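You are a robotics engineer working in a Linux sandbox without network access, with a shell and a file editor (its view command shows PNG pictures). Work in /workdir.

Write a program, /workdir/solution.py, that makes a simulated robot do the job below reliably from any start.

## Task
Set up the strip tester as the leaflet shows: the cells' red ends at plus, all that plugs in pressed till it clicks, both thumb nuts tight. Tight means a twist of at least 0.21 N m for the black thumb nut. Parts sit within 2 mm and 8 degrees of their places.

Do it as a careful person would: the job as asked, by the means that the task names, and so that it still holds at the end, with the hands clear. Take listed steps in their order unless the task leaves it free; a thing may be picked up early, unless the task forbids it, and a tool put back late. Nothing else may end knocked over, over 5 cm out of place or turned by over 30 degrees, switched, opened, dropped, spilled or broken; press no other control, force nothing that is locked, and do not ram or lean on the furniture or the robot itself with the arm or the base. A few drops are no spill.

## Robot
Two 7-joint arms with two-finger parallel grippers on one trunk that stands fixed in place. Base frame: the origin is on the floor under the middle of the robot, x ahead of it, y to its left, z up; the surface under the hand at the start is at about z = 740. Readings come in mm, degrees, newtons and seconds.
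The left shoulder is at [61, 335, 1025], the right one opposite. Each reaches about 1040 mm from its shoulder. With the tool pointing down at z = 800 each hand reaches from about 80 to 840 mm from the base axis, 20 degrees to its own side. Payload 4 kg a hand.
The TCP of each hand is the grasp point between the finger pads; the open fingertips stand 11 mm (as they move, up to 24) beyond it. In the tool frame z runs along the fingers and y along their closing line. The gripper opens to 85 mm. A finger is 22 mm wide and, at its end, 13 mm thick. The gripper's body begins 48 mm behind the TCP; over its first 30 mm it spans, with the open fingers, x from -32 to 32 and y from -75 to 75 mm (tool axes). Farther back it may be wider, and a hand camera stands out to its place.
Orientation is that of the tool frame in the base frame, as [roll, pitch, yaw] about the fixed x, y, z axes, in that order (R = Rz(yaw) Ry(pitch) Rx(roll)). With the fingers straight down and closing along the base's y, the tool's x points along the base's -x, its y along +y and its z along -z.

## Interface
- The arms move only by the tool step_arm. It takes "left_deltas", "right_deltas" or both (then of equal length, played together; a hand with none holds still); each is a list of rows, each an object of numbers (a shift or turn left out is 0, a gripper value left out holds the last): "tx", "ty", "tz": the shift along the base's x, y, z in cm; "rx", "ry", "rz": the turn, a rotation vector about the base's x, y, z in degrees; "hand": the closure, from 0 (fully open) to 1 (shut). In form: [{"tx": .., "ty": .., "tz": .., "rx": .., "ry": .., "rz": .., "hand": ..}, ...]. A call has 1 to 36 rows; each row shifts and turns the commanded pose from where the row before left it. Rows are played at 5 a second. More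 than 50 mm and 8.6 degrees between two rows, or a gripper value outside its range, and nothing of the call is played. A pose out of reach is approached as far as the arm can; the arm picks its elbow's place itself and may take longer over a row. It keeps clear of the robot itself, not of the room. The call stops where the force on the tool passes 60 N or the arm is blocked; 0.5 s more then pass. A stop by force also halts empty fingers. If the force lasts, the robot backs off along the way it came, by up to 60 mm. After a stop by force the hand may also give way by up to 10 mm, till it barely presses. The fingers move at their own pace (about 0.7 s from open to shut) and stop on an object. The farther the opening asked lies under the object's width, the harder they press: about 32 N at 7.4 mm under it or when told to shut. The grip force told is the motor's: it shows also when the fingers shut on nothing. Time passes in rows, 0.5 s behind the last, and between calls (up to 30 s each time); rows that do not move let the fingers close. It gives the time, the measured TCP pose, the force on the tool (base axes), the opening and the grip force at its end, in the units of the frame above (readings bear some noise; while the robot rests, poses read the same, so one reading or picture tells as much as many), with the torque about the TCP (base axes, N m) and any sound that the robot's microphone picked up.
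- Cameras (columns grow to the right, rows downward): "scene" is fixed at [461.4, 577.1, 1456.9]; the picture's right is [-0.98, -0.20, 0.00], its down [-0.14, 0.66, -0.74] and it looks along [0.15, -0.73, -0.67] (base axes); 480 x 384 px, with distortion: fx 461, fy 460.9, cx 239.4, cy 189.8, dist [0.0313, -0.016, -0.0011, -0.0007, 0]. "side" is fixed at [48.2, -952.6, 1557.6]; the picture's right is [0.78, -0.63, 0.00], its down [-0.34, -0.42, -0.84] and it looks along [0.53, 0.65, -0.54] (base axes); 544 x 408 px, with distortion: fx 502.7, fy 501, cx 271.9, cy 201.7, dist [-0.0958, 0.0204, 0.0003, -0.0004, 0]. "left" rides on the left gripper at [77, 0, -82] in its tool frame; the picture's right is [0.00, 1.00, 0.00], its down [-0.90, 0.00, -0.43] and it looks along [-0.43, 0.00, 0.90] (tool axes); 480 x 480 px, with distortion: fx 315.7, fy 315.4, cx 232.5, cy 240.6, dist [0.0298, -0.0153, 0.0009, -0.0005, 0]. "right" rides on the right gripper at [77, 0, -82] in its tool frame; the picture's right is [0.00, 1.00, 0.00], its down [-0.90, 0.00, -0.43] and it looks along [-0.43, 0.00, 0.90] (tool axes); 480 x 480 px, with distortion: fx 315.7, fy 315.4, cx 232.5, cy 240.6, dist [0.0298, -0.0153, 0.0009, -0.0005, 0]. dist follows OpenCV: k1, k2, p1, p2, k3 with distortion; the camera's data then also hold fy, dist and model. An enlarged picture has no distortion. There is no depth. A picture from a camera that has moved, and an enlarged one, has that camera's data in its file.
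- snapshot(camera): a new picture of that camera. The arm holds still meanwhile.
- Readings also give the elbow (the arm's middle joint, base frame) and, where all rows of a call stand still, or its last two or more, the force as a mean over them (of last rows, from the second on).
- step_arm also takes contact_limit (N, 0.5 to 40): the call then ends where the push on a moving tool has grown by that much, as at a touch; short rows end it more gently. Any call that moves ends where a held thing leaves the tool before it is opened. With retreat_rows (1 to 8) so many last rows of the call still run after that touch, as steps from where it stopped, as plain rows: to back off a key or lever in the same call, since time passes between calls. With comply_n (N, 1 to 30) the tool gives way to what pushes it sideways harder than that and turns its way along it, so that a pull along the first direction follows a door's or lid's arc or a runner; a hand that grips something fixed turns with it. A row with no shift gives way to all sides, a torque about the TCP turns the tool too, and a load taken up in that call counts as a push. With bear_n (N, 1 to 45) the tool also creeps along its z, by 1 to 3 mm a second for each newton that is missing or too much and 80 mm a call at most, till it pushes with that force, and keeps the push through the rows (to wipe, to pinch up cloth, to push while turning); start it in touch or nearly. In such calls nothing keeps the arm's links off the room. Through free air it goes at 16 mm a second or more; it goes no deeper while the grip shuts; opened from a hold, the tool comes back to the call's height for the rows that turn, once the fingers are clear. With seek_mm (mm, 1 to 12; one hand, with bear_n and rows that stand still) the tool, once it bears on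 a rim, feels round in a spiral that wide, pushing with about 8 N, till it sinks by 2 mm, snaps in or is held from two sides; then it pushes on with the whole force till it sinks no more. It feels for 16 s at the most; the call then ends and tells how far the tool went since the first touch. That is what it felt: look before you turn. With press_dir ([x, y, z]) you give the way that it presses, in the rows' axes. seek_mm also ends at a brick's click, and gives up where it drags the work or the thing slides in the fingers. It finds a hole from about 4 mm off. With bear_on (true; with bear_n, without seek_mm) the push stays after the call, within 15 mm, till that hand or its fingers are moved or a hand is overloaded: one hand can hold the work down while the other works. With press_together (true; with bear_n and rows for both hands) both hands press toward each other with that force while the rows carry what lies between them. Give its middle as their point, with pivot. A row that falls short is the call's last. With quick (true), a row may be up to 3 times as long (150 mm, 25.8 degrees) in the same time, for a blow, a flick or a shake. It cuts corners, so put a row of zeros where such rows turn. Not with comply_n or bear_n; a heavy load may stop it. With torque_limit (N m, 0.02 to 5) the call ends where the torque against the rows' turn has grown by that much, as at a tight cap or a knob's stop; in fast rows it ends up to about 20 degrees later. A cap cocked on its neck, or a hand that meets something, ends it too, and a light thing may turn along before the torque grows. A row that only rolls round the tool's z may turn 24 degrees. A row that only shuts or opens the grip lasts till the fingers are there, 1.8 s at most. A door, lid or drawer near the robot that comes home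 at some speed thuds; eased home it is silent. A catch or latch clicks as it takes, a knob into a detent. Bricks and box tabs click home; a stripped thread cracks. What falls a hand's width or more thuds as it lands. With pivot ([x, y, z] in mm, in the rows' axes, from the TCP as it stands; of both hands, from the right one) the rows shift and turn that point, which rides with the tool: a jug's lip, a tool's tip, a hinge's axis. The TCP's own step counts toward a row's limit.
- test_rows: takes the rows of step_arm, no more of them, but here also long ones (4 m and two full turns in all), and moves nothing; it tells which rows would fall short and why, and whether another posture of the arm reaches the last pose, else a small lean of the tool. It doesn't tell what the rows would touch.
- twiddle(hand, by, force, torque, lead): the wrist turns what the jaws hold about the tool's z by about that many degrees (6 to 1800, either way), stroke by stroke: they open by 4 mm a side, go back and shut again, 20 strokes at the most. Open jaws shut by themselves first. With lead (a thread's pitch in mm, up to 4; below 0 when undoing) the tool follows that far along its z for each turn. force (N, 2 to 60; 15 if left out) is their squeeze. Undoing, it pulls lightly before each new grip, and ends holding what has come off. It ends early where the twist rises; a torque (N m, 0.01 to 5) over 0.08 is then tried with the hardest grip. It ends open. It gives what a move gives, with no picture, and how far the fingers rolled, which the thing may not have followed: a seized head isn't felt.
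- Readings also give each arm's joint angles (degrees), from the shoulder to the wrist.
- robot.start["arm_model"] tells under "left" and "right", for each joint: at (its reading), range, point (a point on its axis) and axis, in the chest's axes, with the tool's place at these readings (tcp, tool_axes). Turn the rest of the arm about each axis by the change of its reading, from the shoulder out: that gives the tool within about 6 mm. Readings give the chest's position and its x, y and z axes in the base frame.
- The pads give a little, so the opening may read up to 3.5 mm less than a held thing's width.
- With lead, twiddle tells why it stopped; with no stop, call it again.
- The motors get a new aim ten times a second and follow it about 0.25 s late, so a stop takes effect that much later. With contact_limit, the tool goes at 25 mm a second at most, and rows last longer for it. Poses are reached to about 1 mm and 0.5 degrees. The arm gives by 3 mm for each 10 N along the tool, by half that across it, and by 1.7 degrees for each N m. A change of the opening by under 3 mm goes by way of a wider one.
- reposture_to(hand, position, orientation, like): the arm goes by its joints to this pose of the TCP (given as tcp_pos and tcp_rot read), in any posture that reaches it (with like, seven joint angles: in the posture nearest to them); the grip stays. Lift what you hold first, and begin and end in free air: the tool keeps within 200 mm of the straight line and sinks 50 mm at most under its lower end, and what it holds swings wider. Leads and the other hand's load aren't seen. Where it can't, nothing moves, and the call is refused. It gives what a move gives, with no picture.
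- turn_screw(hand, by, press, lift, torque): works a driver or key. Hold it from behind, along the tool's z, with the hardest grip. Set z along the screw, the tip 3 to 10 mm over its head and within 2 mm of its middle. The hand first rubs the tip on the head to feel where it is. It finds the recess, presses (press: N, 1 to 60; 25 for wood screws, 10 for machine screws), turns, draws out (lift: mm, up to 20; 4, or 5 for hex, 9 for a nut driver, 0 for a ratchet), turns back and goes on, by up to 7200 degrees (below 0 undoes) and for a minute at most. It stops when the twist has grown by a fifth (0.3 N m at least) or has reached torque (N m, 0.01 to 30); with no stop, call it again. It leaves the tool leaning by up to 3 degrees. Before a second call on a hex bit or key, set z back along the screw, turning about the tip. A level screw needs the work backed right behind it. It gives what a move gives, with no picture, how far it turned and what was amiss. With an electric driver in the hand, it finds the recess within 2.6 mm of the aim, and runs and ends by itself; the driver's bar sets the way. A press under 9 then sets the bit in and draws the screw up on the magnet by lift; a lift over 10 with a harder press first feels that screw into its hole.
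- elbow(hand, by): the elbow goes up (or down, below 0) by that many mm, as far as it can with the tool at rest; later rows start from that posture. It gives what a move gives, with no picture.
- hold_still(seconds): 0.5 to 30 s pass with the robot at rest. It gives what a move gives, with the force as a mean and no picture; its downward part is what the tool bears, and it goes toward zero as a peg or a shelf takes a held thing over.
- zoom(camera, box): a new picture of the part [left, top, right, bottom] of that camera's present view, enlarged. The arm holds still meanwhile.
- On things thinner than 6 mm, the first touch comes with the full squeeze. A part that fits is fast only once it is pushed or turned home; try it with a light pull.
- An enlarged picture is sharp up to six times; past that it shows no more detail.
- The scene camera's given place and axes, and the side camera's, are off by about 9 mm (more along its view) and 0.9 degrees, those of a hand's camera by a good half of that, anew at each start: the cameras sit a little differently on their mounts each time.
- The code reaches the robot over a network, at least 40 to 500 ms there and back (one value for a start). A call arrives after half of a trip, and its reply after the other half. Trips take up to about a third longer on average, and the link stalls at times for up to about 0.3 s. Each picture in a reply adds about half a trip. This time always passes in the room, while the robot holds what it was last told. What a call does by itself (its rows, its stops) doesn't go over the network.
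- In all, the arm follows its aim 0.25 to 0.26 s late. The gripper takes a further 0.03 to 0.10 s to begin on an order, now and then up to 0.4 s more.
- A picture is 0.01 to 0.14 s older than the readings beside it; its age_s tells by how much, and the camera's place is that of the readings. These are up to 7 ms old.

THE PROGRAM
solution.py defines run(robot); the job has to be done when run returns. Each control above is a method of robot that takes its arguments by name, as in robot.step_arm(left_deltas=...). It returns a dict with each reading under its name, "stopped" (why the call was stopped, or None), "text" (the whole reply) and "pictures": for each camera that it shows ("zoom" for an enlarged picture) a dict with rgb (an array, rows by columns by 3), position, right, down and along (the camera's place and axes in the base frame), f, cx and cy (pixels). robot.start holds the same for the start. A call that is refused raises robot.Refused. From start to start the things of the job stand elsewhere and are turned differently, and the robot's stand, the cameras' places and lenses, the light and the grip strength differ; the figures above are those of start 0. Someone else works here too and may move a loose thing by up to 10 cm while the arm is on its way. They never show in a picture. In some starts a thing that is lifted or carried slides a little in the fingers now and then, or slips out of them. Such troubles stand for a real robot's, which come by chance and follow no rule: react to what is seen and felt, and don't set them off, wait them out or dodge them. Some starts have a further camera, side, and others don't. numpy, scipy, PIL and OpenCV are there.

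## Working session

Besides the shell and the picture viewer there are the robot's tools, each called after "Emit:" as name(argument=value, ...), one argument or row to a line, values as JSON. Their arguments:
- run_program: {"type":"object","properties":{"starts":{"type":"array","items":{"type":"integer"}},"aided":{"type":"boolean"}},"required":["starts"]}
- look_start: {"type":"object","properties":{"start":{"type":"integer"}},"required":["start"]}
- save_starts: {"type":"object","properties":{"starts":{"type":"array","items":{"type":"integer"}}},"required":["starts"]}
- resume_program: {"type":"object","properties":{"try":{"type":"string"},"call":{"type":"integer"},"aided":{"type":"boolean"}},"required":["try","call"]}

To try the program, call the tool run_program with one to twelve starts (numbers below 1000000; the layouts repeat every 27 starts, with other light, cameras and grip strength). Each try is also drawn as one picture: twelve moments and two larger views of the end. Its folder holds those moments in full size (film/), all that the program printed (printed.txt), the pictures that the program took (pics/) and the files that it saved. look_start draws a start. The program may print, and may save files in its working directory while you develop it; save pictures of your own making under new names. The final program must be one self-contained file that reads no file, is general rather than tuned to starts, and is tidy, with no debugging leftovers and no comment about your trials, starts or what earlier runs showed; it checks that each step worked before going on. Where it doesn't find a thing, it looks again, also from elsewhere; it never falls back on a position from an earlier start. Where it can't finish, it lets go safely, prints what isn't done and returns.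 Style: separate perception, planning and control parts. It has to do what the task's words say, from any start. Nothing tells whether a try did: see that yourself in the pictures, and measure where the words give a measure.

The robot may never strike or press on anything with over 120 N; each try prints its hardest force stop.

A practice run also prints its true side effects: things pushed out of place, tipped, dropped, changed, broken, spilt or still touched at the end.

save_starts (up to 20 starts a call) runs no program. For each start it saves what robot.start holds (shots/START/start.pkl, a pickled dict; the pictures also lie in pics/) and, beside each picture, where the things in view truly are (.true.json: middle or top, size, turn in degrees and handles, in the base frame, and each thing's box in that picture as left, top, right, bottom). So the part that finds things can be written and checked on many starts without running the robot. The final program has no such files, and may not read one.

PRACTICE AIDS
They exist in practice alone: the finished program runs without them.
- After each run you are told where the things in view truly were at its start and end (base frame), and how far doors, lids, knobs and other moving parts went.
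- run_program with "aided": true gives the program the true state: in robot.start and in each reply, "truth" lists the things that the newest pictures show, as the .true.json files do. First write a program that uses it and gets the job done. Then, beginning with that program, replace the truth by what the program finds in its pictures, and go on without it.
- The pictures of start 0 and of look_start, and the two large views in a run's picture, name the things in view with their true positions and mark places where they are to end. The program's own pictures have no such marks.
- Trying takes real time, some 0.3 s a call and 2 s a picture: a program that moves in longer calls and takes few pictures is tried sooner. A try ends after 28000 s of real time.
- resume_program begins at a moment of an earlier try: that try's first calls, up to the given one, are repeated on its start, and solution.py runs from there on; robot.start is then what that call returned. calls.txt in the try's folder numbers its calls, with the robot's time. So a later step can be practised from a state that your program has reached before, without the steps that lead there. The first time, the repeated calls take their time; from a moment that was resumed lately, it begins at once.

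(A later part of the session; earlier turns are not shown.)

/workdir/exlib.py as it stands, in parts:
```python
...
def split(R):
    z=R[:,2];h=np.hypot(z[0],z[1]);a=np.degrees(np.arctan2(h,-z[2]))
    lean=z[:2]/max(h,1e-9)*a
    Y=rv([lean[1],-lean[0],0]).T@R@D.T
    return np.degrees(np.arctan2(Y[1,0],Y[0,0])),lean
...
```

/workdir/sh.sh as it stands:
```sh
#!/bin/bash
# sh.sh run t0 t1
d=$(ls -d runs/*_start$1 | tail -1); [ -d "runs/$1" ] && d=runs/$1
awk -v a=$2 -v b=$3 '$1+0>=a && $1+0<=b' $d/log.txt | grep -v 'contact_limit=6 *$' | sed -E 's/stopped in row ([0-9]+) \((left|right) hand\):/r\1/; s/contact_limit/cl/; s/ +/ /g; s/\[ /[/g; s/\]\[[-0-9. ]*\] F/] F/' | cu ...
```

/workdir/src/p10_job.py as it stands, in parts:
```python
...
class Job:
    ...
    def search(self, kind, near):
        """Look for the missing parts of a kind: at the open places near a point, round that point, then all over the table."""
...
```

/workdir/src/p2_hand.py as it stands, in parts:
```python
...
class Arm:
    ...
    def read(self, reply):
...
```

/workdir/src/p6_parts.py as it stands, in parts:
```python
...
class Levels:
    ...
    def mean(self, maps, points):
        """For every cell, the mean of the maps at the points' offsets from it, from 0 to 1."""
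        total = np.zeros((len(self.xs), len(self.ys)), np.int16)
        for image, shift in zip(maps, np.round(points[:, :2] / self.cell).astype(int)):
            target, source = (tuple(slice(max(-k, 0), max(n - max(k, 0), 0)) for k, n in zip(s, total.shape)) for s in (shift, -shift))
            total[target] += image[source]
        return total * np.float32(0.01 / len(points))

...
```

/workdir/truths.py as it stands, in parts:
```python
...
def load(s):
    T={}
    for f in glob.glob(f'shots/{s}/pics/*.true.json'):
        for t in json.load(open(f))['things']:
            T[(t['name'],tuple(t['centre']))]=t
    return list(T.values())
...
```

View /workdir/v/a.png

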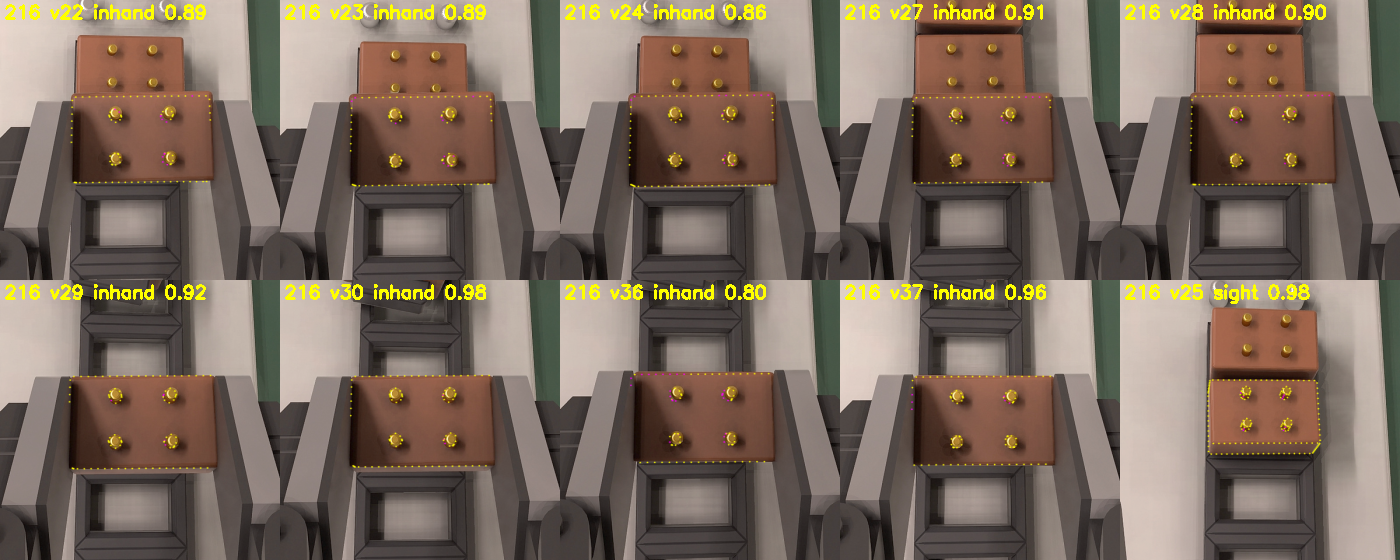

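```bash
cd /workdir && cat > st_ins.py <<'EOF'
import glob,re,sys,collections
import numpy as np
rows=[]
for d in sorted(glob.glob('runs/0[12]*_start*')):
    n=int(d[5:8])
    if n<int(sys.argv[1]): continue
    try: L=open(d+'/log.txt').read().splitlines()
    except: continue
    ih=[];cur=None
    for l in L:
        if ' TAKE ' in l: ih=[]
        m=re.search(r'~ inhand (.*) v(\d+) s([\d.]+) \[(.*?)\]\[(.*?)\]',l)
        if m: ih.append((int(m[2]),float(m[3]),np.array(m[4].split(),float),np.array(m[5].split(),float)))
        m=re.search(r' INSERT (\w) <(.*?) \[',l)
        if m: cur=dict(d=d[5:],t=float(l[:6]),kind=m[2],ih=list(ih),seek=None,low=[],pop=0,sw=0);ih=[]
        if cur:
            if 'HEARD:pop' in l: cur['pop']+=1
            m=re.search(r'\. (lower|seek) .*? e \[(.*?)\].*sw(\d+)',l)
            if m:
                if m[1]=='lower': cur['low'].append(np.array(m[2].split(),float));cur['sw']=int(m[3])
                else: cur['seek']=(np.array(m[2].split(),float),int(m[3]),'STOP' in l)
            m=re.search(r'insert -> (\w+)',l)
            if m: cur['ok']=m[1]=='True';rows.append(cur);cur=None
C=collections.defaultdict(lambda:np.zeros(5,int))
for r in rows:
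    if '216' in r['d']: continue
    C[r['kind']]+=[1,r['seek'] is not None,r['seek'] is not None and r['ok'],not r['ok'],r['pop']>0]
print('n seek seekok fail pop')
for k,v in C.items(): print(k,v)
if len(sys.argv)>2:
  for r in rows:
    if '216' in r['d']: continue
    big=[i for i in r['ih'] if np.linalg.norm(i[2])>1.8 or np.abs(i[3]).max()>3]
    if (sys.argv[2]=='s' and (r['seek'] or not r['ok'])) or (sys.argv[2]=='b' and big):
        print(r['d'][:3],r['d'][9:],int(r['t']),r['kind'][-6:],'OK' if r['ok'] else 'FAIL','pop'*r['pop'],' '.join(f"v{i[0]} {i[1]:.2f}({i[2][0]:.1f},{i[2][2]:.1f},{i[3][1]:.0f}d)" for i in r['ih']),'low',' '.join(f'{e[2]-3:.1f}' for e in r['low']),'sw',r['sw'],'seek' if r['seek'] else '',*(r['seek'] or []))
EOF
python3 st_ins.py 17 s | cut -c1-170
```

```text
n seek seekok fail pop
probe block [172  70  68   4   0]
end stop [60 23 19  5  2]
sample strip [26  1  1  0  1]
spacer sleeve [53  8  8  3  0]
press plate [33 10  3 10  0]
thumb nut [46 16 16  0  0]
cell [44 44 42  2  0]
fuse [21 21 21  0  0]
relay [23 23 21  2  0]
green lamp [21  6  6  0  0]
red lamp [21  6  6  0  0]
018 113 171  block FAIL  v28 0.89(-0.9,3.2,-0d) v29 0.88(0.0,-0.2,-1d) low  sw 0 
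018 113 179  block FAIL  v30 0.88(0.1,-0.0,0d) low  sw 0 
018 113 461  block OK  v58 0.89(0.1,-0.1,-1d) low  sw 0 seek [-0.7  0.1 -4.7] 4 True
018 113 830 d stop FAIL  v106 0.18(-0.2,-0.0,0d) low  sw 0 seek [-3.5  1.6 -9.7] 9 True
018 113 844 d stop FAIL  v107 0.14(-0.1,-0.1,-0d) low  sw 0 seek [-3.6  0.2 -1.4] 8 False
018 122 224  block OK  v38 0.96(0.1,-0.3,-0d) low  sw 0 seek [ 0.6 -0.2 -4.3] 2 True
018 122 384  block OK  v56 0.96(0.2,0.5,-0d) low  sw 0 seek [-0.4 -0.1 -4.5] 25 True
018 122 442  block OK  v62 0.80(-0.2,0.1,0d) low  sw 0 seek [-0.5 -1.5 -5.5] 16 True
018 122 475 d stop OK  v65 0.95(0.1,0.2,-1d) low  sw 0 seek [ -0.6  -3.4 -10.1] 8 True
019 135 92  block OK  v19 0.90(0.6,-0.1,-0d) low  sw 0 seek [-0.9  0.6 -5.5] 23 True
019 135 135  block OK  v22 0.98(-0.1,0.0,1d) low  sw 0 seek [ 0.1  0.4 -4.6] 49 True
019 135 174  block OK  v25 0.99(0.2,0.2,-0d) low  sw 0 seek [ 1.4  0.4 -4.4] 49 True
019 135 218  block OK  v28 0.77(-0.8,0.2,0d) low  sw 0 seek [ 0.6  0.3 -4.8] 106 True
019 135 270  block OK  v31 0.90(-0.5,-0.3,-1d) low  sw 0 seek [ 1.3  0.4 -3.5] 110 True
019 135 351  block OK  v36 0.89(-0.8,0.1,0d) low  sw 0 seek [ 1.6 -0.1 -3.8] 112 True
019 135 404 d stop FAIL  v39 0.96(-2.1,3.1,4d) v40 0.93(0.1,-0.1,0d) low  sw 0 seek [ 0.5 -0.4 -7.1] 31 True
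019 135 418 d stop FAIL  v41 0.92(-0.1,0.2,-0d) low  sw 0 seek [-1.8  1.7 -1.2] 26 True
019 135 543 d stop OK  v49 0.96(-0.8,0.5,-0d) low  sw 0 seek [ 0.2  3.4 -9.4] 97 True
019 136 261  block OK  v34 0.97(0.0,-0.1,1d) low  sw 0 seek [-0.3  1.1 -5.5] 43 True
019 136 333 d stop OK  v40 0.94(-1.0,-0.2,0d) low  sw 0 seek [-1.1  0.5 -9.7] 47 True
019 137 151  block OK  v25 0.85(0.2,-0.0,-0d) low  sw 0 seek [-0.9 -0.7 -5.1] 8 True
019 137 181  block OK  v28 0.84(-0.2,-0.1,-0d) low  sw 0 seek [-0.8  0.2 -5.4] 8 True
019 137 212  block OK  v31 1.00(0.6,0.2,0d) low  sw 0 seek [-1.   0.1 -5.1] 33 True
019 137 243  block OK  v34 1.00(0.1,-0.2,-0d) low  sw 0 seek [-1.5 -0.5 -6. ] 10 True
019 137 470 sleeve OK  v54 0.79(0.7,-0.3,-1d) low  sw 0 seek [ -4.8  -2.5 -57.2] 3 True
019 137 898 cell OK  v68 0.91(0.2,0.0,1d) low  sw 0 seek [-1.  -0.4 -4.1] 19 True
019 137 926 cell OK  v71 0.99(-0.1,1.4,1d) low  sw 0 seek [-0.1 -0.3 -4.5] 10 True
019 137 954 fuse OK  v74 0.97(-0.4,1.7,0d) low  sw 0 seek [-1.2 -0.5 -4.8] 22 True
019 137 985 relay OK  v77 0.93(-0.0,0.2,0d) low  sw 0 seek [-0.6 -0.3 -4.9] 18 True
019 142 287  block OK  v47 0.91(0.0,-0.1,-2d) low  sw 0 seek [-0.7  0.2 -4.8] 9 True
019 142 364 d stop OK  v56 0.95(-0.0,0.5,-1d) low  sw 0 seek [-2.4  0.9 -8.7] 10 False
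019 142 408 d stop FAIL  v59 0.99(-0.2,0.4,0d) low  sw 0 
019 142 469 sleeve FAIL  v67 0.92(0.3,-0.1,0d) low  sw 0 
019 142 510 sleeve OK  v71 0.91(0.4,-0.1,-0d) low  sw 0 seek [ -1.   -1.3 -55.6] 6 True
019 142 554  plate FAIL  v74 0.58(0.3,-0.1,0d) low  sw 0 seek [-4.8 -0.1 -5.7] 18 True
019 142 888 mb nut OK  v106 0.91(-0.6,1.6,-1d) low  sw 0 seek [-2.3  2.  -9. ] 28 True
019 142 1095 cell OK  v119 0.98(0.4,0.2,2d) low  sw 0 seek [ 0.3 -0.2 -4.3] 3 True
019 142 1124 cell OK  v122 0.98(-0.0,2.1,0d) low  sw 0 seek [-0.7  0.1 -4.7] 5 True
019 142 1153 fuse OK  v125 0.94(-0.1,1.6,0d) low  sw 0 seek [-1.1 -0.2 -4.8] 9 True
019 142 1183 relay OK  v128 0.87(-0.1,1.2,-0d) low  sw 0 seek [-0.9 -0.8 -4.4] 5 True
020 162 205  block OK  v31 0.99(0.6,0.3,-1d) low  sw 0 seek [ 1.3  0.5 -3.9] 36 True
020 162 256  block FAIL  v34 0.99(0.5,0.1,-0d) low  sw 0 seek [ 0.8  0.1 -3.5] 67 True
020 162 276  block OK  v35 0.99(0.0,-0.2,0d) low  sw 0 seek [ 0.9  0.6 -4.6] 56 True
020 162 343  block OK  v40 0.99(0.6,0.4,-1d) low  sw 0 seek [ 0.2  0.2 -4. ] 44 True
020 162 408  block OK  v45 0.88(0.1,-0.2,-1d) low  sw 0 seek [ 1.4  0.3 -4.4] 1 True
020 162 478  block FAIL  v50 0.97(0.6,0.3,0d) low  sw 0 seek [ 0.3  0.7 -0.6] 25 False
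020 162 505  block OK  v51 0.96(-0.1,-0.2,-1d) low  sw 0 seek [ 0.9  0.2 -0.4] 23 True
020 162 587 d stop OK  v56 0.98(-0.4,0.8,-0d) low  sw 0 seek [ 0.8  0.9 -7.4] 13 True
020 162 666 d stop OK pop v61 0.98(0.5,0.9,-0d) low  sw 0 seek [ 1.2 -2.2 -9.1] 70 True
020 162 898  plate FAIL  v79 0.95(0.9,1.0,-0d) low  sw 0 seek [-1.   2.3 -0.4] 43 False
020 162 923  plate FAIL  v80 0.94(0.3,0.3,-0d) low  sw 0 seek [  4.1  -0.2 -12.7] 45 True
020 162 1056  plate FAIL  v92 0.93(0.8,1.0,-0d) low  sw 0 seek [ 0.  -1.4  0. ] 37 False
020 162 1081  plate FAIL  v93 0.97(0.4,0.4,-1d) low  sw 0 seek [  4.4   0.5 -11.9] 41 True
020 162 1299  plate FAIL  v121 0.93(0.9,0.6,-0d) low  sw 0 seek [-0.6  2.9 -0.4] 30 False
020 162 1323  plate FAIL  v122 0.96(0.3,-0.2,-1d) low  sw 0 
020 173 137  block OK  v22 0.97(0.8,0.2,-0d) low  sw 0 seek [-0.6  0.7 -5.3] 31 True
020 173 225  block OK  v31 0.98(0.2,0.0,0d) low  sw 0 seek [-0.2  0.3 -5. ] 30 True
020 173 284  block OK  v36 0.81(0.2,-0.0,0d) low  sw 0 seek [-0.9  1.  -5.3] 3 True
020 173 816 mb nut OK  v68 0.93(-0.1,0.1,-1d) low  sw 0 seek [-0.7 -0.2 -7.8] 4 True
020 173 1042 cell OK  v72 1.00(0.5,1.5,5d) v73 1.00(-0.0,-0.0,-0d) low  sw 0 seek [-0.4  0.1 -3.6] 23 True
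020 173 1070 cell OK  v76 0.99(-0.2,0.0,2d) low  sw 0 seek [-0.4 -0.3 -5. ] 17 True
020 173 1099 fuse OK  v79 0.95(0.4,0.2,-0d) low  sw 0 seek [-0.9  0.1 -4. ] 23 True
020 173 1131 relay OK  v82 0.81(0.4,0.2,0d) low  sw 0 seek [-0.7  0.1 -4.7] 13 True
020 180 246  block OK  v31 0.90(0.4,0.3,0d) low  sw 0 seek [-0.5 -0.3 -5.4] 9 True
020 180 278  block OK  v34 0.96(-0.0,0.0,-1d) low  sw 0 seek [-0.5 -0.6 -4.5] 7 True
020 180 313 d stop OK  v37 0.98(-0.0,1.1,-1d) low  sw 0 seek [-0.9  2.8 -9.4] 6 True
020 180 733 sleeve OK  v72 0.77(0.4,0.0,1d) low  sw 0 seek [  3.   -0.3 -57.3] 5 True
020 180 828 mb nut OK  v78 0.75(0.4,0.2,-0d) low  sw 0 seek [ 0.3  1.  -7.7] 0 True
020 180 1154 cell OK  v86 0.97(-0.1,2.0,2d) low  sw 0 seek [-0.2 -0.2 -4.1] 34 True
020 180 1192 cell OK  v89 0.99(0.0,0.1,0d) low  sw 0 seek [ 0.   0.2 -4.2] 34 True
020 180 1232 fuse OK  v92 0.94(-0.1,1.7,0d) low  sw 0 seek [ 0.1 -0.2 -4.8] 1 True
020 180 1269 relay OK  v95 0.84(0.2,-0.1,-1d) low  sw 0 seek [-0.4  0.  -4.6] 2 True
020 183 121  block OK  v22 0.89(0.4,-0.5,-1d) low  sw 0 seek [-1.5 -0.3 -6. ] 10 True
020 183 211  block OK  v32 0.90(-0.2,0.4,-3d) low  sw 0 seek [ 0.9  0.4 -4.5] 23 True
020 183 239  block OK  v35 0.94(-0.1,-0.1,-1d) low  sw 0 seek [-0.9  0.5 -4.4] 28 True
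020 183 265 d stop OK  v38 0.93(-0.2,0.8,-0d) low  sw 0 seek [-1.4  0.3 -8.8] 20 False
020 183 495 mb nut OK  v61 0.80(-0.1,0.0,-0d) low  sw 0 seek [-0.6 -1.  -8.1] 3 True
020 183 651 mb nut OK  v65 0.98(-0.3,-0.1,-1d) low  sw 0 seek [-1.   0.  -7.4] 7 False
020 183 836 cell OK  v69 1.00(-0.7,-1.2,4d) low  sw 0 seek [-0.8  0.2 -3.8] 1 True
020 183 883 cell OK  v77 0.87(-0.4,1.7,1d) low  sw 0 seek [-0.2  0.  -5.1] 8 True
020 183 914 fuse OK  v80 0.95(-0.0,-0.0,-1d) low  sw 0 seek [-1.4 -0.5 -5.3] 11 True
020 183 943 relay OK  v83 0.79(-0.1,-0.3,-0d) low  sw 0 seek [-1.4 -0.8 -5.5] 6 True
020 183 978 n lamp OK  v86 0.93(0.4,0.1,-1d) low  sw 0 seek [-0.4  0.1 -4.9] 8 True
020 186 124  block OK  v22 0.97(-0.1,-0.2,-0d) low  sw 0 seek [-1.  -0.4 -5.3] 45 True
020 186 309  block OK  v47 0.95(-0.2,-0.1,-1d) low  sw 0 seek [-0.9  0.2 -4.4] 77 True
020 186 384  block OK  v53 0.97(0.0,-0.0,-1d) low  sw 0 seek [-1.2 -0.9 -5.4] 17 True
020 186 520 d stop OK  v68 0.96(0.1,0.1,-1d) low  sw 0 seek [ 0.   0.1 -9.3] 17 True
020 186 550  strip OK pop v71 0.86(-0.9,1.6,-1d) low  sw 0 seek [ 3.1 -1.  -5.3] 16 False
020 186 962 cell OK  v91 0.99(0.1,0.7,4d) v92 0.99(0.0,-0.0,0d) low  sw 0 seek [-0.1 -0.2 -5.2] 32 True
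020 186 988 cell OK  v95 1.00(-0.1,1.5,1d) low  sw 0 seek [-0.6 -0.1 -5.4] 35 True
020 186 1017 fuse OK  v98 0.93(0.2,-0.0,-1d) low  sw 0 seek [-1.3  0.2 -4.7] 37 True
020 186 1044 relay OK  v101 0.98(-0.1,-0.3,-1d) low  sw 0 seek [-0.7  0.1 -5.4] 21 True
020 186 1120 d lamp OK  v107 1.00(0.5,0.1,-0d) low  sw 0 seek [-0.9  0.  -5.1] 14 True
020 188 139  block OK  v22 0.98(-0.1,-0.1,1d) low  sw 0 seek [-0.5  0.1 -5.1] 14 True
020 188 667 mb nut OK  v59 1.00(0.3,-0.0,-1d) low  sw 0 seek [-0.6  0.7 -8. ] 11 True
020 188 862 cell OK  v68 0.78(-0.1,-0.1,0d) low  sw 0 seek [-0.3 -0.4 -6. ] 23 True
020 188 905 cell OK  v71 1.00(-0.2,-1.2,4d) v72 1.00(-0.0,-0.0,0d) low  sw 0 seek [ 0.2 -0.4 -3. ] 3 True
020 188 943 fuse OK  v75 0.77(-0.1,0.1,-0d) low  sw 0 seek [-1.6 -0.1 -4.9] 3 True
020 188 977 relay OK  v78 0.93(0.1,0.3,1d) low  sw 0 seek [-0.7  0.2 -5. ] 10 True
022 166 150  block OK  v25 0.96(-0.9,1.0,-3d) low 3.2 sw 7 seek [-0.1 -0.8 -4.4] 7 True
022 166 218  block OK  v28 0.96(-0.1,2.7,1d) low 4.7 sw 39 seek [-0.7  0.2 -5.3] 39 True
022 166 423  block OK  v48 0.64(-0.2,-0.1,1d) low 5.4 sw 22 seek [-0.9 -1.3 -5.6] 22 True
022 166 1074 mb nut OK  v100 0.81(0.2,-0.0,-0d) low 7.3 sw 30 seek [ 0.1 -0.7 -7.4] 31 True
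022 166 1238 cell OK  v104 0.98(-0.0,2.0,2d) low 4.5 sw 53 seek [-0.1 -0.6 -6. ] 52 True
022 166 1274 cell FAIL  v107 0.99(-0.2,2.5,1d) low 8.4 sw 56 seek [-0.8 -1.7 -9.1] 54 True
022 166 1289 cell FAIL  v108 0.96(-0.9,-1.3,7d) v109 0.98(0.1,-0.1,0d) low 10.0 sw 52 seek [ -0.5  -2.5 -10.5] 49 True
022 166 1416 cell OK  v124 1.00(0.0,0.0,2d) low 4.9 sw 42 seek [-0.3  0.  -4.5] 44 True
022 166 1446 fuse OK  v127 0.97(0.4,0.3,-0d) low 4.7 sw 43 seek [-1.  -0.7 -5.1] 43 True
022 166 1479 relay OK  v130 0.80(0.1,0.1,0d) low 5.3 sw 4 seek [-0.3 -0.2 -4.6] 4 True
023 181 457 d stop OK  v46 0.98(0.2,-0.1,0d) low 9.3 sw 11 seek [-1.8  0.4 -9.5] 9 True
023 181 659 sleeve OK  v58 0.83(0.9,-0.1,-0d) low 55.0 sw 20 seek [ -0.1   0.4 -55.1] 19 True
023 181 718  plate OK  v61 0.91(0.1,-0.1,-0d) low 23.4 sw 15 seek [ -0.6   3.  -23.8] 13 True
023 181 772 mb nut OK  v64 0.95(0.2,0.2,-1d) low 6.8 sw 4 seek [-0.5  1.1 -7.8] 2 False
023 181 1289 cell OK  v77 0.78(-0.9,-0.3,0d) low 5.8 sw 21 seek [ 0.  -0.2 -5. ] 21 True
023 181 1359 cell OK  v80 0.95(0.0,1.9,1d) low 4.1 sw 19 seek [ 0.  -0.4 -5.5] 20 True
023 181 1417 fuse OK  v83 0.98(0.2,0.1,-1d) low 5.4 sw 21 seek [-1.1 -0.2 -5.1] 21 True
023 181 1470 relay OK  v86 0.90(-0.1,-0.3,-1d) low 5.7 sw 11 seek [ 0.4  0.4 -5.1] 10 True
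023 181 1540 n lamp OK  v89 0.97(-0.2,-0.1,0d) low 4.4 sw 15 seek [ 0.  -0.7 -4.6] 16 True
023 182 158  block OK  v25 0.96(-0.8,1.0,-2d) low 4.7 sw 1 seek [ 0.1  1.  -5.9] 1 True
023 182 203  block OK  v28 0.96(0.3,-0.1,-1d) low 5.0 sw 2 seek [-0.5  0.3 -4.6] 3 True
023 182 370 d stop OK  v40 0.68(0.3,0.1,-0d) low 10.4 sw 11 seek [-0.4  0.1 -8.9] 19 True
023 182 639 mb nut OK  v55 0.76(-0.1,0.0,-0d) low 6.0 sw 3 seek [ 1.3  0.7 -6.7] 3 True
023 182 1013 cell OK  v63 0.98(-0.1,1.4,1d) low 3.0 sw 37 seek [ 0.2  0.2 -4.7] 37 True
023 182 1234 cell OK  v84 1.00(0.2,0.1,2d) low 11.4 sw 19 seek [  1.1  -1.5 -11.1] 20 True
023 182 1280 fuse OK  v87 0.87(-0.3,1.8,1d) low 3.5 sw 19 seek [-1.1  0.  -5.1] 20 True
023 182 1335 relay OK  v90 0.89(0.4,0.1,0d) low 5.7 sw 21 seek [ 0.1  0.3 -4.4] 21 True
023 185 160  block OK  v25 0.92(-0.4,0.2,-1d) low 4.3 sw 18 seek [-0.2 -0.1 -4.4] 17 True
023 185 262  block OK  v31 0.97(0.6,0.1,-0d) low 4.1 sw 9 seek [-0.2  0.7 -3.9] 10 True
023 185 719 sleeve OK  v65 0.88(0.1,-0.1,-0d) low 55.3 sw 14 seek [ -0.8  -0.8 -55.4] 15 True
023 185 762 sleeve OK  v68 0.96(0.5,-0.3,-1d) low 55.8 sw 13 seek [ -0.2  -2.3 -55.5] 9 True
023 185 1221 cell OK  v82 0.99(0.3,1.3,1d) low 3.1 sw 27 seek [-0.5 -0.4 -4.4] 27 True
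023 185 1304 cell OK  v90 1.00(-0.1,0.1,2d) low 5.8 sw 25 seek [-1.1 -0.4 -4. ] 24 True
023 185 1369 fuse OK  v97 0.95(-0.3,1.4,-0d) low 3.3 sw 17 seek [-1.   0.  -4.4] 16 True
023 185 1417 relay OK  v100 0.81(0.5,0.1,1d) low 5.4 sw 15 seek [-1.2 -0.7 -2.4] 15 True
023 187 923 mb nut OK  v60 0.99(-1.7,-2.9,-1d) v61 0.99(0.0,-0.0,-0d) low 5.8 sw 29 seek [-0.1 -0.6 -7.8] 30 True
023 187 1142 cell OK  v65 0.90(0.2,-0.0,-0d) low 5.4 sw 35 seek [-0.6 -0.3 -5.2] 35 True
023 187 1190 cell OK  v68 0.98(-0.1,1.4,1d) low 4.1 sw 34 seek [-0.4 -0.2 -4.4] 37 True
023 187 1241 fuse OK  v71 0.93(-0.2,0.1,-1d) low 5.0 sw 32 seek [ 0.2 -0.3 -4.9] 32 True
023 187 1293 relay OK  v74 0.91(-0.1,0.2,0d) low 5.6 sw 1 seek [ 0.1 -0.1 -5.3] 2 True
023 187 1426 d lamp OK  v80 1.00(0.4,0.1,-0d) low 5.1 sw 3 seek [-0.8 -0.4 -5.1] 2 True
024 190 197  block OK  v28 0.97(0.2,0.1,0d) low 5.1 sw 9 seek [-0.5  1.2 -5.3] 10 True
024 190 908 cell OK  v63 0.98(0.2,-0.0,3d) low 4.5 sw 7 seek [-0.2  0.  -3.9] 6 True
024 190 947 cell OK  v66 1.00(-0.2,0.0,1d) low 4.7 sw 8 seek [-0.4  0.2 -3.5] 9 True
024 190 979 fuse OK  v69 0.94(0.3,0.2,-0d) low 4.9 sw 11 seek [-1.  -0.3 -4.3] 11 True
024 190 1020 relay OK  v72 0.95(0.7,0.5,1d) low 5.0 sw 8 seek [-0.3  0.2 -4.2] 8 True
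024 190 1061 n lamp OK  v75 0.95(0.4,0.2,-0d) low 5.2 sw 4 seek [-1.4  0.1 -5.5] 5 True
024 192 243  block OK  v34 0.97(0.0,0.1,-1d) low 5.3 sw 47 seek [-0.9  0.2 -5.5] 47 True
024 192 305  block OK  v40 0.94(0.4,0.1,0d) low 4.6 sw 38 seek [-0.5  1.  -5.1] 36 True
024 192 339  block OK  v43 0.92(-0.2,0.0,-0d) low 4.7 sw 67 seek [ 0.2  0.9 -5.1] 68 True
024 192 371 d stop OK  v46 0.96(0.4,0.5,-1d) low 9.7 sw 71 seek [ -1.6  -1.2 -10.2] 68 True
024 192 403 d stop OK  v49 0.95(-0.1,0.5,0d) low 8.2 sw 52 seek [-1.7  1.5 -8.2] 50 True
024 192 579 mb nut OK  v64 0.74(0.7,0.2,-0d) low 7.1 sw 4 seek [-0.2 -1.2 -9. ] 2 False
024 192 737 mb nut OK  v68 0.81(0.2,0.1,-1d) low 6.6 sw 45 seek [-1.2  0.  -7.7] 42 False
024 192 924 cell OK  v72 0.94(0.1,-0.0,0d) low 9.9 sw 6 seek [ -1.2  -0.9 -10.4] 7 True
024 192 1004 cell OK  v80 0.82(-0.4,-0.0,2d) low 5.1 sw 15 seek [-0.7 -0.2 -5.5] 16 True
024 192 1039 fuse OK  v83 0.97(-0.0,0.2,-0d) low 4.8 sw 21 seek [-1.   0.  -4.9] 21 True
024 192 1074 relay OK  v86 0.96(-0.1,-0.1,-0d) low 5.8 sw 13 seek [-1.  -0.5 -3.1] 14 True
024 192 1145 d lamp OK  v92 0.85(0.1,0.1,-0d) low 5.2 sw 7 seek [-0.3 -0.2 -5.3] 7 True
024 197 93  block OK  v19 0.97(0.6,0.2,0d) low 4.9 sw 20 seek [-0.7  0.4 -4.9] 21 True
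024 197 179  block OK  v31 0.86(0.2,0.1,-0d) low 3.9 sw 10 seek [ 0.  -0.4 -4. ] 8 True
024 197 319  block OK  v45 0.95(0.0,0.1,-1d) low 5.2 sw 22 seek [-1.1  0.2 -5.5] 22 True
024 197 352 d stop OK  v48 0.96(-0.1,0.3,0d) low 9.5 sw 19 seek [-1.9 -1.8 -9.5] 16 False
024 197 680 mb nut OK  v70 0.93(0.4,0.2,-2d) low 6.1 sw 35 seek [-1.   0.5 -7.1] 34 True
024 197 926 cell OK  v84 1.00(-0.0,1.4,0d) low 4.2 sw 13 seek [ 0.  -0.5 -5.6] 14 True
024 197 953 cell OK  v87 0.98(-0.0,2.0,2d) low 2.6 sw 15 seek [-0.3 -0.1 -5. ] 16 True
024 197 982 fuse OK  v90 0.93(0.0,0.2,-0d) low 3.9 sw 17 seek [-1.3  0.2 -4.6] 16 True
024 197 1011 relay OK  v93 0.81(0.3,0.2,0d) low 4.9 sw 16 seek [-0.1 -0.2 -4.1] 16 True
024 197 1049 n lamp OK  v96 0.98(0.5,0.1,-1d) low 4.5 sw 13 seek [-0.4  0.1 -4.7] 14 True
024 198 127  block OK  v22 0.97(0.0,-0.1,-0d) low 5.1 sw 10 seek [ 0.4 -0.3 -5. ] 10 True
024 198 187  block OK  v28 0.97(-0.6,0.8,-3d) low 4.4 sw 24 seek [-0.8 -0.1 -5.1] 23 True
024 198 296  block OK  v40 1.00(-0.1,1.6,-2d) low 5.2 sw 29 seek [-0.6  0.2 -5.4] 29 True
024 198 395  block OK  v48 0.61(0.2,0.1,-1d) low 9.9 sw 40 seek [ 0.1  1.7 -6.4] 41 True
024 198 658 sleeve OK  v73 0.90(0.4,-0.3,-1d) low 55.4 sw 9 seek [ -0.5   0.9 -55.3] 8 True
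024 198 1017 cell OK  v87 0.99(0.4,0.1,1d) low 5.3 sw 19 seek [-0.3 -0.2 -4. ] 20 True
024 198 1621 cell OK  v157 0.98(0.0,2.1,0d) low 2.7 sw 14 seek [-0.2  0.1 -4.2] 14 True
024 198 1655 fuse OK  v160 0.95(-0.3,0.1,-0d) low 4.3 sw 10 seek [-0.6 -0.1 -4.8] 11 True
024 198 1687 relay OK  v163 0.79(0.4,0.2,1d) low 5.5 sw 11 seek [-0.7 -1.2 -5.1] 11 True
024 199 133  block OK  v22 0.98(-0.7,1.6,0d) low 2.2 sw 12 seek [ 0.5  0.4 -3.8] 10 True
024 199 236  block OK  v31 0.92(-0.3,-0.3,-1d) low 5.3 sw 6 seek [-0.4 -0.9 -5.5] 5 True
024 199 872 cell OK  v65 0.92(-0.7,-0.2,-0d) low 6.1 sw 3 seek [-0.6  0.  -4.9] 4 True
024 199 904 cell OK  v68 0.65(-0.2,-0.1,-0d) low 6.4 sw 2 seek [ 0.2 -0.7 -5.3] 2 True
024 199 938 fuse OK  v71 0.74(0.6,0.2,1d) low 5.0 sw 4 seek [ 1.  -0.2 -5.2] 2 True
024 199 970 relay OK  v74 0.86(0.1,2.8,-0d) low 4.7 sw 1 seek [-0.3 -0.2 -4.5] 2 True
024 201 106  block OK  v19 0.95(0.5,-0.0,-0d) low 5.1 sw 9 seek [ 0.   0.4 -5.2] 8 True
024 201 331 d stop OK  v40 0.90(0.0,0.1,-0d) low 9.4 sw 23 seek [-0.1  0.6 -9.5] 24 True
024 201 507  plate FAIL  v57 0.87(0.3,1.0,-0d) low 22.7 sw 17 seek [ -0.4  -3.6 -11.7] 18 True
024 201 522  plate OK  v58 0.76(-0.5,-0.1,2d) low 21.7 sw 15 seek [ -1.   -1.  -22.6] 14 True
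024 201 949 cell OK  v78 0.88(-0.1,-0.1,0d) low 5.2 sw 12 seek [ 0.4 -0.3 -4.9] 12 True
024 201 981 cell OK  v81 0.96(-0.0,1.9,2d) low 8.7 sw 12 seek [ -2.1  -1.2 -10.8] 12 True
024 201 1019 fuse OK  v84 0.95(-0.1,3.8,0d) v85 0.80(-0.1,0.1,-1d) low 4.0 sw 16 seek [-1.2 -0.1 -5.8] 15 True
024 201 1100 relay OK  v93 1.00(0.5,0.9,-1d) low 5.4 sw 9 seek [-0.1 -0.3 -5.1] 9 True
024 201 1141 n lamp OK  v96 0.98(0.6,0.1,-1d) low 5.2 sw 4 seek [-0.8 -0.9 -5. ] 5 True
024 203 103  block OK  v19 0.98(-1.3,3.1,-0d) v20 0.97(0.1,-0.1,-1d) low 4.5 sw 18 seek [-0.8  1.1 -5.4] 19 True
024 203 252  block OK  v37 0.97(0.6,0.3,0d) low 5.5 sw 4 seek [-0.6  0.9 -5.5] 3 True
024 203 954  plate OK  v125 0.81(0.2,-0.4,-0d) low 23.9 sw 14 seek [  0.7   2.7 -24.2] 14 True
024 203 1155 mb nut OK  v132 0.64(0.3,0.0,-0d) low 6.9 sw 11 seek [-0.7 -0.3 -7.3] 11 True
024 203 1449 cell OK  v136 0.95(-0.1,1.1,3d) low 4.6 sw 14 seek [-0.1  0.2 -4.1] 13 True
024 203 1477 cell OK  v139 0.87(-0.2,-0.0,0d) low 5.1 sw 16 seek [ 0.   0.  -4.3] 16 True
024 203 1569 fuse OK  v151 0.90(0.0,0.1,-0d) low 5.5 sw 8 seek [-1.8  0.1 -5.3] 9 True
024 203 1599 relay OK  v154 0.93(0.2,0.3,1d) low 5.1 sw 9 seek [-0.3  0.  -5.2] 8 True
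024 203 1660 d lamp OK  v160 1.00(0.1,-0.0,0d) low 4.2 sw 13 seek [-0.4  0.4 -4.8] 12 True
024 204 109  block OK  v19 0.93(0.6,-0.0,-0d) low 5.4 sw 17 seek [-1.1 -0.1 -5.3] 17 True
024 204 139  block OK  v22 0.85(-0.3,-0.3,0d) low 4.9 sw 14 seek [-0.7  0.  -5.1] 16 True
024 204 169  block OK  v25 0.87(0.2,-0.1,1d) low 5.5 sw 14 seek [-1.1  1.  -5.4] 14 True
024 204 231  block OK  v31 0.77(-0.2,-0.2,-0d) low 5.6 sw 48 seek [-0.5 -1.  -5.5] 46 True
024 204 295  block OK  v39 0.80(0.1,-0.2,-1d) low 5.5 sw 30 seek [-0.5  0.4 -5.2] 31 True
024 204 519 sleeve FAIL  v62 0.23(0.2,0.1,-0d) low 40.2 sw 14 
024 204 591 sleeve OK  v69 0.27(-0.0,-0.0,-0d) low 55.4 sw 31 seek [ -0.3   0.1 -55.5] 29 True
024 204 624 sleeve FAIL  v72 0.34(-0.1,-0.1,0d) low 40.4 sw 30 
024 204 1104 mb nut OK  v118 0.34(0.3,0.1,-0d) low 7.5 sw 13 seek [-1.   0.7 -7.9] 12 True
024 204 1346 cell OK  v135 0.45(-0.1,0.0,0d) low 4.2 sw 19 seek [-0.1  0.  -5. ] 19 True
024 204 1411 cell OK  v143 0.44(-0.3,-0.1,-0d) low 6.4 sw 19 seek [-0.5  0.  -4.5] 19 True
024 204 1454 fuse OK  v150 0.77(-0.3,0.1,0d) low 5.1 sw 20 seek [-2.1  0.1 -5.1] 19 True
024 204 1489 relay OK  v153 0.77(-0.1,-0.4,-1d) low 6.3 sw 15 seek [-1.2  0.4 -2.5] 14 True
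024 204 1574 d lamp OK  v163 1.00(-0.2,0.1,-0d) low 4.6 sw 7 seek [-0.5 -0.1 -4.8] 8 True
024 205 253 d stop OK  v37 0.88(0.8,0.3,1d) low 9.8 sw 18 seek [ -0.3   2.4 -10. ] 19 True
024 205 287 d stop OK  v40 0.94(-0.4,0.8,-0d) low 7.4 sw 23 seek [ 0.1 -1.4 -8.3] 23 False
024 206 127  block OK  v22 0.96(0.1,-0.0,1d) low 4.2 sw 12 seek [ 0.2  0.6 -4.1] 15 True
024 206 157  block OK  v25 0.93(0.5,0.5,-0d) low 6.8 sw 16 seek [-0.3 -0.7 -5.2] 15 True
024 206 218  block OK  v31 0.97(-0.6,1.6,1d) low 4.0 sw 26 seek [-1.2  0.2 -6. ] 26 True
024 206 349 d stop OK  v43 0.86(0.7,3.3,-2d) v44 0.93(-0.2,0.3,-0d) low 9.3 sw 13 seek [-1.1 -2.6 -9.8] 11 True
024 206 581  plate FAIL  v69 0.92(-1.2,3.6,-1d) v70 0.91(0.0,0.0,-0d) low 4.7 sw 26 
024 206 593  plate FAIL  v71 0.98(-0.3,0.8,0d) low 3.8 sw 26 
024 211 129  block OK  v22 0.98(0.1,-0.0,1d) low 5.2 sw 7 seek [-0.7 -1.4 -5.4] 9 True
024 211 160  block OK  v25 0.98(0.2,0.0,1d) low 5.5 sw 9 seek [-0.8 -0.7 -5.3] 11 True
024 211 189  block OK  v28 0.98(0.1,-0.1,0d) low 4.6 sw 9 seek [-0.5 -0.9 -4.3] 8 True
024 211 309  block OK  v39 0.96(-0.4,-0.0,-0d) low 5.5 sw 10 seek [-1.  -0.6 -5.5] 11 True
024 211 375 d stop OK pop v45 0.98(0.3,0.3,0d) low 9.8 sw 1 seek [ -2.   -2.2 -10.1] 4 True
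024 211 730 mb nut OK  v77 0.71(0.1,-0.0,-0d) low 6.6 sw 25 seek [-0.2 -0.9 -8. ] 24 False
024 211 1071 cell OK  v90 1.00(-0.4,0.0,1d) low 5.7 sw 7 seek [-0.3 -0.1 -5. ] 6 True
024 211 1101 cell OK  v93 0.92(-0.0,1.7,0d) low 4.2 sw 8 seek [-0.6 -0.9 -5.2] 7 True
024 211 1138 fuse OK  v96 0.92(-0.1,1.6,0d) low 4.1 sw 7 seek [-1.9  0.1 -5.5] 6 True
024 211 1175 relay FAIL  v99 1.00(-12.7,5.8,-27d) v100 1.00(0.0,-0.0,-0d) low -3.6 sw 12 seek [-5.5 -3.6 -6.2] 15 True
024 211 1195 relay FAIL  v101 1.00(0.0,-0.0,-0d) low -3.3 sw 14 seek [-4.5 -4.8 -6.3] 17 False
024 211 1275 relay OK  v107 0.83(0.4,-0.7,-1d) low 4.9 sw 9 seek [ 0.7  0.4 -4.4] 8 True
024 211 1318 n lamp OK  v110 0.90(-0.4,-0.1,0d) low 5.2 sw 7 seek [-0.9 -0.1 -5.4] 6 True
024 211 1349 d lamp OK  v113 0.93(-0.3,-0.1,0d) low 4.4 sw 4 seek [-0.2  0.  -4.6] 4 True
```

```bash
cd /workdir && ./sh.sh 206 335 480 175 | grep -v "travel\|park\|PARK" | cut -c1-175 | head -48; echo; grep -h -A6 "INSERT . <end stop" runs/02[34]*/log.txt | grep -c seek; grep -h "~ sight end stop" runs/02[34]*/log.txt | awk '{print $7,$9,$10,$11,$12,$13,$14}' | head -0
```

```text
 336.3 . slide L 7 [507.0 299.4 768.9] y-170 l[-10 -2] e [0.2 -0.2 -0.7] 0.2 F [0.3 -0.2 0.4] T [-1 -5 -1] w65.8/0 sw1 cl=5 
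 338.1 . take L 1 [506.8 299.7 769.3] y-170 l[-10 -2] e [-0.1 0.2 -0.0] 0.2 F [0.0 -0.4 0.1] T [1 1 0] w47.8/25 sw1 
 339.4 . slide L 3 [507.6 299.4 775.2] y-170 l[-10 -2] e [0.8 -0.2 -0.1] 0.1 F [0.2 -0.5 -0.4] T [1 2 1] w47.8/25 sw1 cl=12 
 340.6 . slide L 3 [506.6 299.9 797.6] y-170 l[-10 -2] e [-0.5 0.4 0.3] 0.1 F [0.3 0.1 -0.7] T [4 6 -2] w47.8/26 sw0 
 340.6 take -> <end stop [-0.1 0.1 13.5] t170 h0 s1.00>
 340.6 FIT L <end stop [-0.1 0.1 13.5] t170 h0 s1.00> [759.1 180.2 774.0]
 346.8 ~ inhand end stop v43 s0.86 [0.7 0.3 3.3][0.2 -1.5 0.0]
 349.5 ~ inhand end stop v44 s0.93 [-0.2 0.1 0.3][0.1 -0.1 0.1]
 349.5 INSERT L <end stop [0.4 0.4 17.1] t171 h0 s0.93> [758.6 182.3 807.0] [759.1 180.2 774.0]
 351.9 . slide L 7 [759.1 182.5 822.0] y-90 l[1 -8] e [0.5 0.2 2.0] 0.3 F [0.2 0.1 -0.5] T [-5 -4 -1] w47.8/25 sw12 cl=4 
 353.8 . lower L 9 [759.6 182.6 816.3] y-90 l[0 -8] e [1.0 0.3 12.3] 0.3 F [0.2 -0.4 -0.1] T [0 4 -1] w47.8/24 sw13 cl=4 STOP:r6 TOUCH
 359.0 . seek L 3 [758.5 180.0 806.5] y-90 l[0 -9] e [-1.1 -2.6 -9.8] 0.7 F [0.3 0.1 2.2] T [1 -5 0] w47.8/25 sw11 bear_n=10 seek_mm=4 STOP:r3 it sank and bears again, or is h
 359.0 insert -> True
 361.1 . release L 5 [758.2 179.7 829.6] y-90 l[0 -9] e [-0.3 -0.3 -0.4] 0.1 F [-0.6 -0.1 0.0] T [-1 1 0] w66.3/0 sw11 
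 363.0 ~ sight end stop v45 s0.98 c1.00 [-0.2 -2.0 -0.0][0.0 -0.0 -0.2]
 363.0 plan#8 0.5s
 363.0 TAKE <move 1.6 L <end stop [693.9 379.8 756.0] t0 h-82 s0.87> pick [693.3 384.2 770.6] y-82 l[4 -30] w48 to [759.1 40.2 774.0] fit>
 366.6 ~ sight end stop v46 s0.96 c1.00 [0.7 -0.3 -0.0][-0.0 -0.0 -0.5]
 370.8 . slide L 7 [694.0 383.3 770.9] y-83 l[4 -30] e [-0.1 -0.6 0.3] 0.2 F [-0.2 0.2 0.4] T [-1 -4 2] w66.3/0 sw2 cl=5 
 372.4 . take L 1 [694.1 384.1 771.1] y-82 l[4 -30] e [0.1 0.4 0.4] 0.1 F [0.8 0.6 -0.8] T [4 -2 -1] w48.4/25 sw2 
 373.7 . slide L 3 [694.1 384.3 776.6] y-82 l[4 -30] e [0.0 0.4 -0.3] 0.1 F [0.8 0.5 -0.3] T [-2 -1 -1] w48.4/24 sw3 cl=12 
 374.9 . slide L 3 [693.5 383.1 799.3] y-82 l[4 -30] e [-0.6 -0.9 0.5] 0.1 F [-0.9 -0.1 0.2] T [4 2 -2] w48.4/25 sw3 
 374.9 take -> <end stop [3.6 -0.1 15.4] t150 h-180 s0.96>
 374.9 FIT L <end stop [3.6 -0.1 15.4] t150 h-180 s0.96> [759.1 40.2 774.0]
 380.0 ~ inhand end stop v47 s0.98 [1.5 0.6 2.2][0.2 -0.1 0.1]
 380.0 INSERT L <end stop [5.1 0.6 17.6] t150 h-180 s0.98> [758.5 44.6 807.8] [759.1 40.2 774.0]
 383.0 . slide L 6 [758.2 43.9 821.5] y-90 l[0 -30] e [-0.3 -0.7 0.7] 0.2 F [0.0 0.1 -0.5] T [-1 4 0] w48.4/25 sw1 cl=4 
 385.2 . lower L 8 [759.0 45.1 807.6] y-90 l[0 -30] e [0.5 0.5 2.8] 0.2 F [-0.2 -0.2 3.5] T [6 8 0] w48.4/26 sw2 cl=4 
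 385.2 insert -> True
 387.3 . release L 5 [758.6 45.6 825.1] y-90 l[0 -30] e [-0.0 0.7 -1.7] 0.3 F [-0.7 0.1 0.1] T [1 -7 -3] w66.4/0 sw2 
 389.3 ~ sight end stop v48 s0.93 c1.00 [0.3 0.6 -0.0][-0.0 -0.0 0.1]
 389.3 plan#9 3.6s
 389.3 TAKE <move 3.1 L <sample strip [585.0 35.0 754.8] t0 h-90 s0.77> pick [584.9 48.8 776.3] y-90 l[0 -10] w34 to [759.1 110.2 800.0] fit>
 396.0 ~ sight sample strip v49 s0.87 c1.00 [0.6 -0.7 -0.0][0.0 0.0 0.1]
 399.9 . slide L 5 [586.0 47.9 777.0] y-90 l[0 -10] e [0.6 -0.2 0.7] 0.1 F [-0.2 -0.4 0.4] T [1 3 3] w52.3/0 sw9 cl=5 
 400.7 . slide L 1 [585.5 48.7 777.0] y-90 l[0 -10] e [0.1 0.6 0.7] 0.1 F [0.8 -0.1 -0.1] T [4 1 2] w52.3/0 sw9 cl=5 
 401.6 . slide L 1 [585.1 47.2 776.1] y-90 l[0 -10] e [-0.3 -0.9 -0.2] 0.1 F [0.2 0.8 0.9] T [2 -3 -1] w52.3/0 sw9 cl=5 
 402.7 . take L 1 [584.9 48.3 776.1] y-90 l[1 -10] e [-0.4 0.5 -0.1] 0.4 F [0.4 0.5 0.7] T [-3 3 -2] w34.3/25 sw9 
 404.0 . slide L 3 [585.0 48.4 782.0] y-90 l[1 -10] e [-0.1 0.4 -0.2] 0.2 F [-0.7 -0.3 0.3] T [-2 2 2] w34.3/25 sw9 cl=12 
 405.3 . slide L 3 [585.6 47.7 803.9] y-90 l[1 -10] e [0.5 -0.4 -0.2] 0.1 F [-0.7 -0.6 0.0] T [2 4 0] w34.3/25 sw9 
 405.3 take -> <sample strip [-10.1 0.4 23.4] t170 h180 s0.87>
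 405.3 FIT L <sample strip [-10.1 0.4 23.4] t170 h180 s0.87> [759.1 110.2 800.0]
 408.4 ~ inhand sample strip v50 s0.90 [1.3 0.5 0.5][0.3 0.2 -0.1]
 408.4 INSERT L <sample strip [-8.8 0.5 23.9] t170 h180 s0.90> [758.2 123.1 824.7] [759.1 110.2 800.0]
 412.0 . slide L 4 [757.0 122.4 834.9] y-90 l[1 -10] e [-1.2 -0.7 0.2] 0.3 F [0.0 0.0 0.1] T [2 -1 -1] w34.3/25 sw11 cl=4 
 413.9 . lower L 6 [759.9 123.4 827.7] y-90 l[1 -10] e [1.7 0.3 6.0] 0.4 F [-0.4 0.3 0.7] T [4 0 -1] w34.3/25 sw11 cl=4 STOP:r6 TOUCH
 416.3 . lower L 8 [759.9 123.4 827.5] y-90 l[1 -10] e [0.4 0.3 5.8] 0.2 F [0.1 -0.8 0.8] T [1 -4 -1] w34.3/24 sw11 cl=4 STOP:r8 TOUCH
 418.8 . lower L 8 [756.9 123.5 827.7] y-90 l[1 -10] e [-0.0 0.4 6.0] 0.2 F [0.2 -0.1 0.3] T [-2 2 5] w34.3/25 sw12 cl=4 STOP:r8 TOUCH

10
```

```bash
cd /workdir && cat > st_fit.py <<'EOF'
import glob,re,sys,pickle,collections
import numpy as np
np.set_printoptions(suppress=True,precision=1,linewidth=200,floatmode='fixed')
C=collections.defaultdict(list)
for d in sorted(glob.glob('runs/02[2-9]*_start*')):
    try: L=pickle.load(open(d+'/log.pkl','rb'))
    except: continue
    T=L['bench']['T'][0]
    for f in L['fits']:
        if f['by']=='sight' and f['step']=='inspect' and f['s']>.57:
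            e=f['b'][0]-f['a'][0]
            if f['kind']=='end stop': e[1]*=np.sign(f['a'][0][1]-T[1])
            C[f['kind']].append(e[:2])
for k,v in C.items():
    v=np.array(v);print(k,len(v),'mean',v.mean(0),'sd',v.std(0),'min',v.min(0),'max',v.max(0))
print(np.sort(np.array(C['end stop'])[:,1]));print(np.sort(np.array(C['sample strip'])[:,1]));print(np.sort(np.array(C['sample strip'])[:,0]))
EOF
python3 st_fit.py
```

```text
probe block 101 mean [-0.1 -0.0] sd [0.3 0.4] min [-0.8 -1.2] max [0.5 1.1]
end stop 32 mean [-0.2 -0.8] sd [0.7 0.6] min [-1.8 -2.0] max [2.1 0.7]
sample strip 17 mean [0.3 0.1] sd [0.4 0.4] min [-0.6 -0.6] max [1.0 0.8]
spacer sleeve 32 mean [-0.0 -0.2] sd [0.5 0.5] min [-1.3 -1.2] max [0.6 1.1]
press plate 14 mean [ 0.0 -0.0] sd [0.3 0.9] min [-0.8 -1.6] max [0.5 1.5]
thumb nut 59 mean [-0.2  0.0] sd [0.5 0.4] min [-2.2 -1.6] max [0.4 0.9]
cell 25 mean [-0.1 -0.5] sd [0.4 0.4] min [-1.7 -1.3] max [0.4 0.1]
fuse 14 mean [-0.4 -0.1] sd [0.4 0.4] min [-1.1 -0.9] max [0.3 0.7]
relay 13 mean [-0.4 -0.0] sd [0.5 0.4] min [-1.3 -0.8] max [0.5 0.6]
green lamp 14 mean [0.0 0.2] sd [0.2 0.3] min [-0.3 -0.3] max [0.4 0.7]
red lamp 14 mean [-0.0  0.1] sd [0.2 0.3] min [-0.6 -0.4] max [0.4 0.6]
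[-2.0 -1.8 -1.7 -1.6 -1.5 -1.2 -1.1 -1.1 -1.1 -1.0 -1.0 -0.9 -0.9 -0.8 -0.8 -0.8 -0.8 -0.8 -0.7 -0.7 -0.6 -0.6 -0.6 -0.6 -0.6 -0.5 -0.4 -0.3 -0.3  0.1  0.2  0.7]
[-0.6 -0.5 -0.4 -0.4 -0.3 -0.3 -0.0 -0.0  0.3  0.4  0.4  0.4  0.4  0.4  0.5  0.5  0.8]
[-0.6 -0.3  0.0  0.1  0.2  0.3  0.3  0.3  0.3  0.3  0.4  0.5  0.6  0.6  0.6  0.7  1.0]
```

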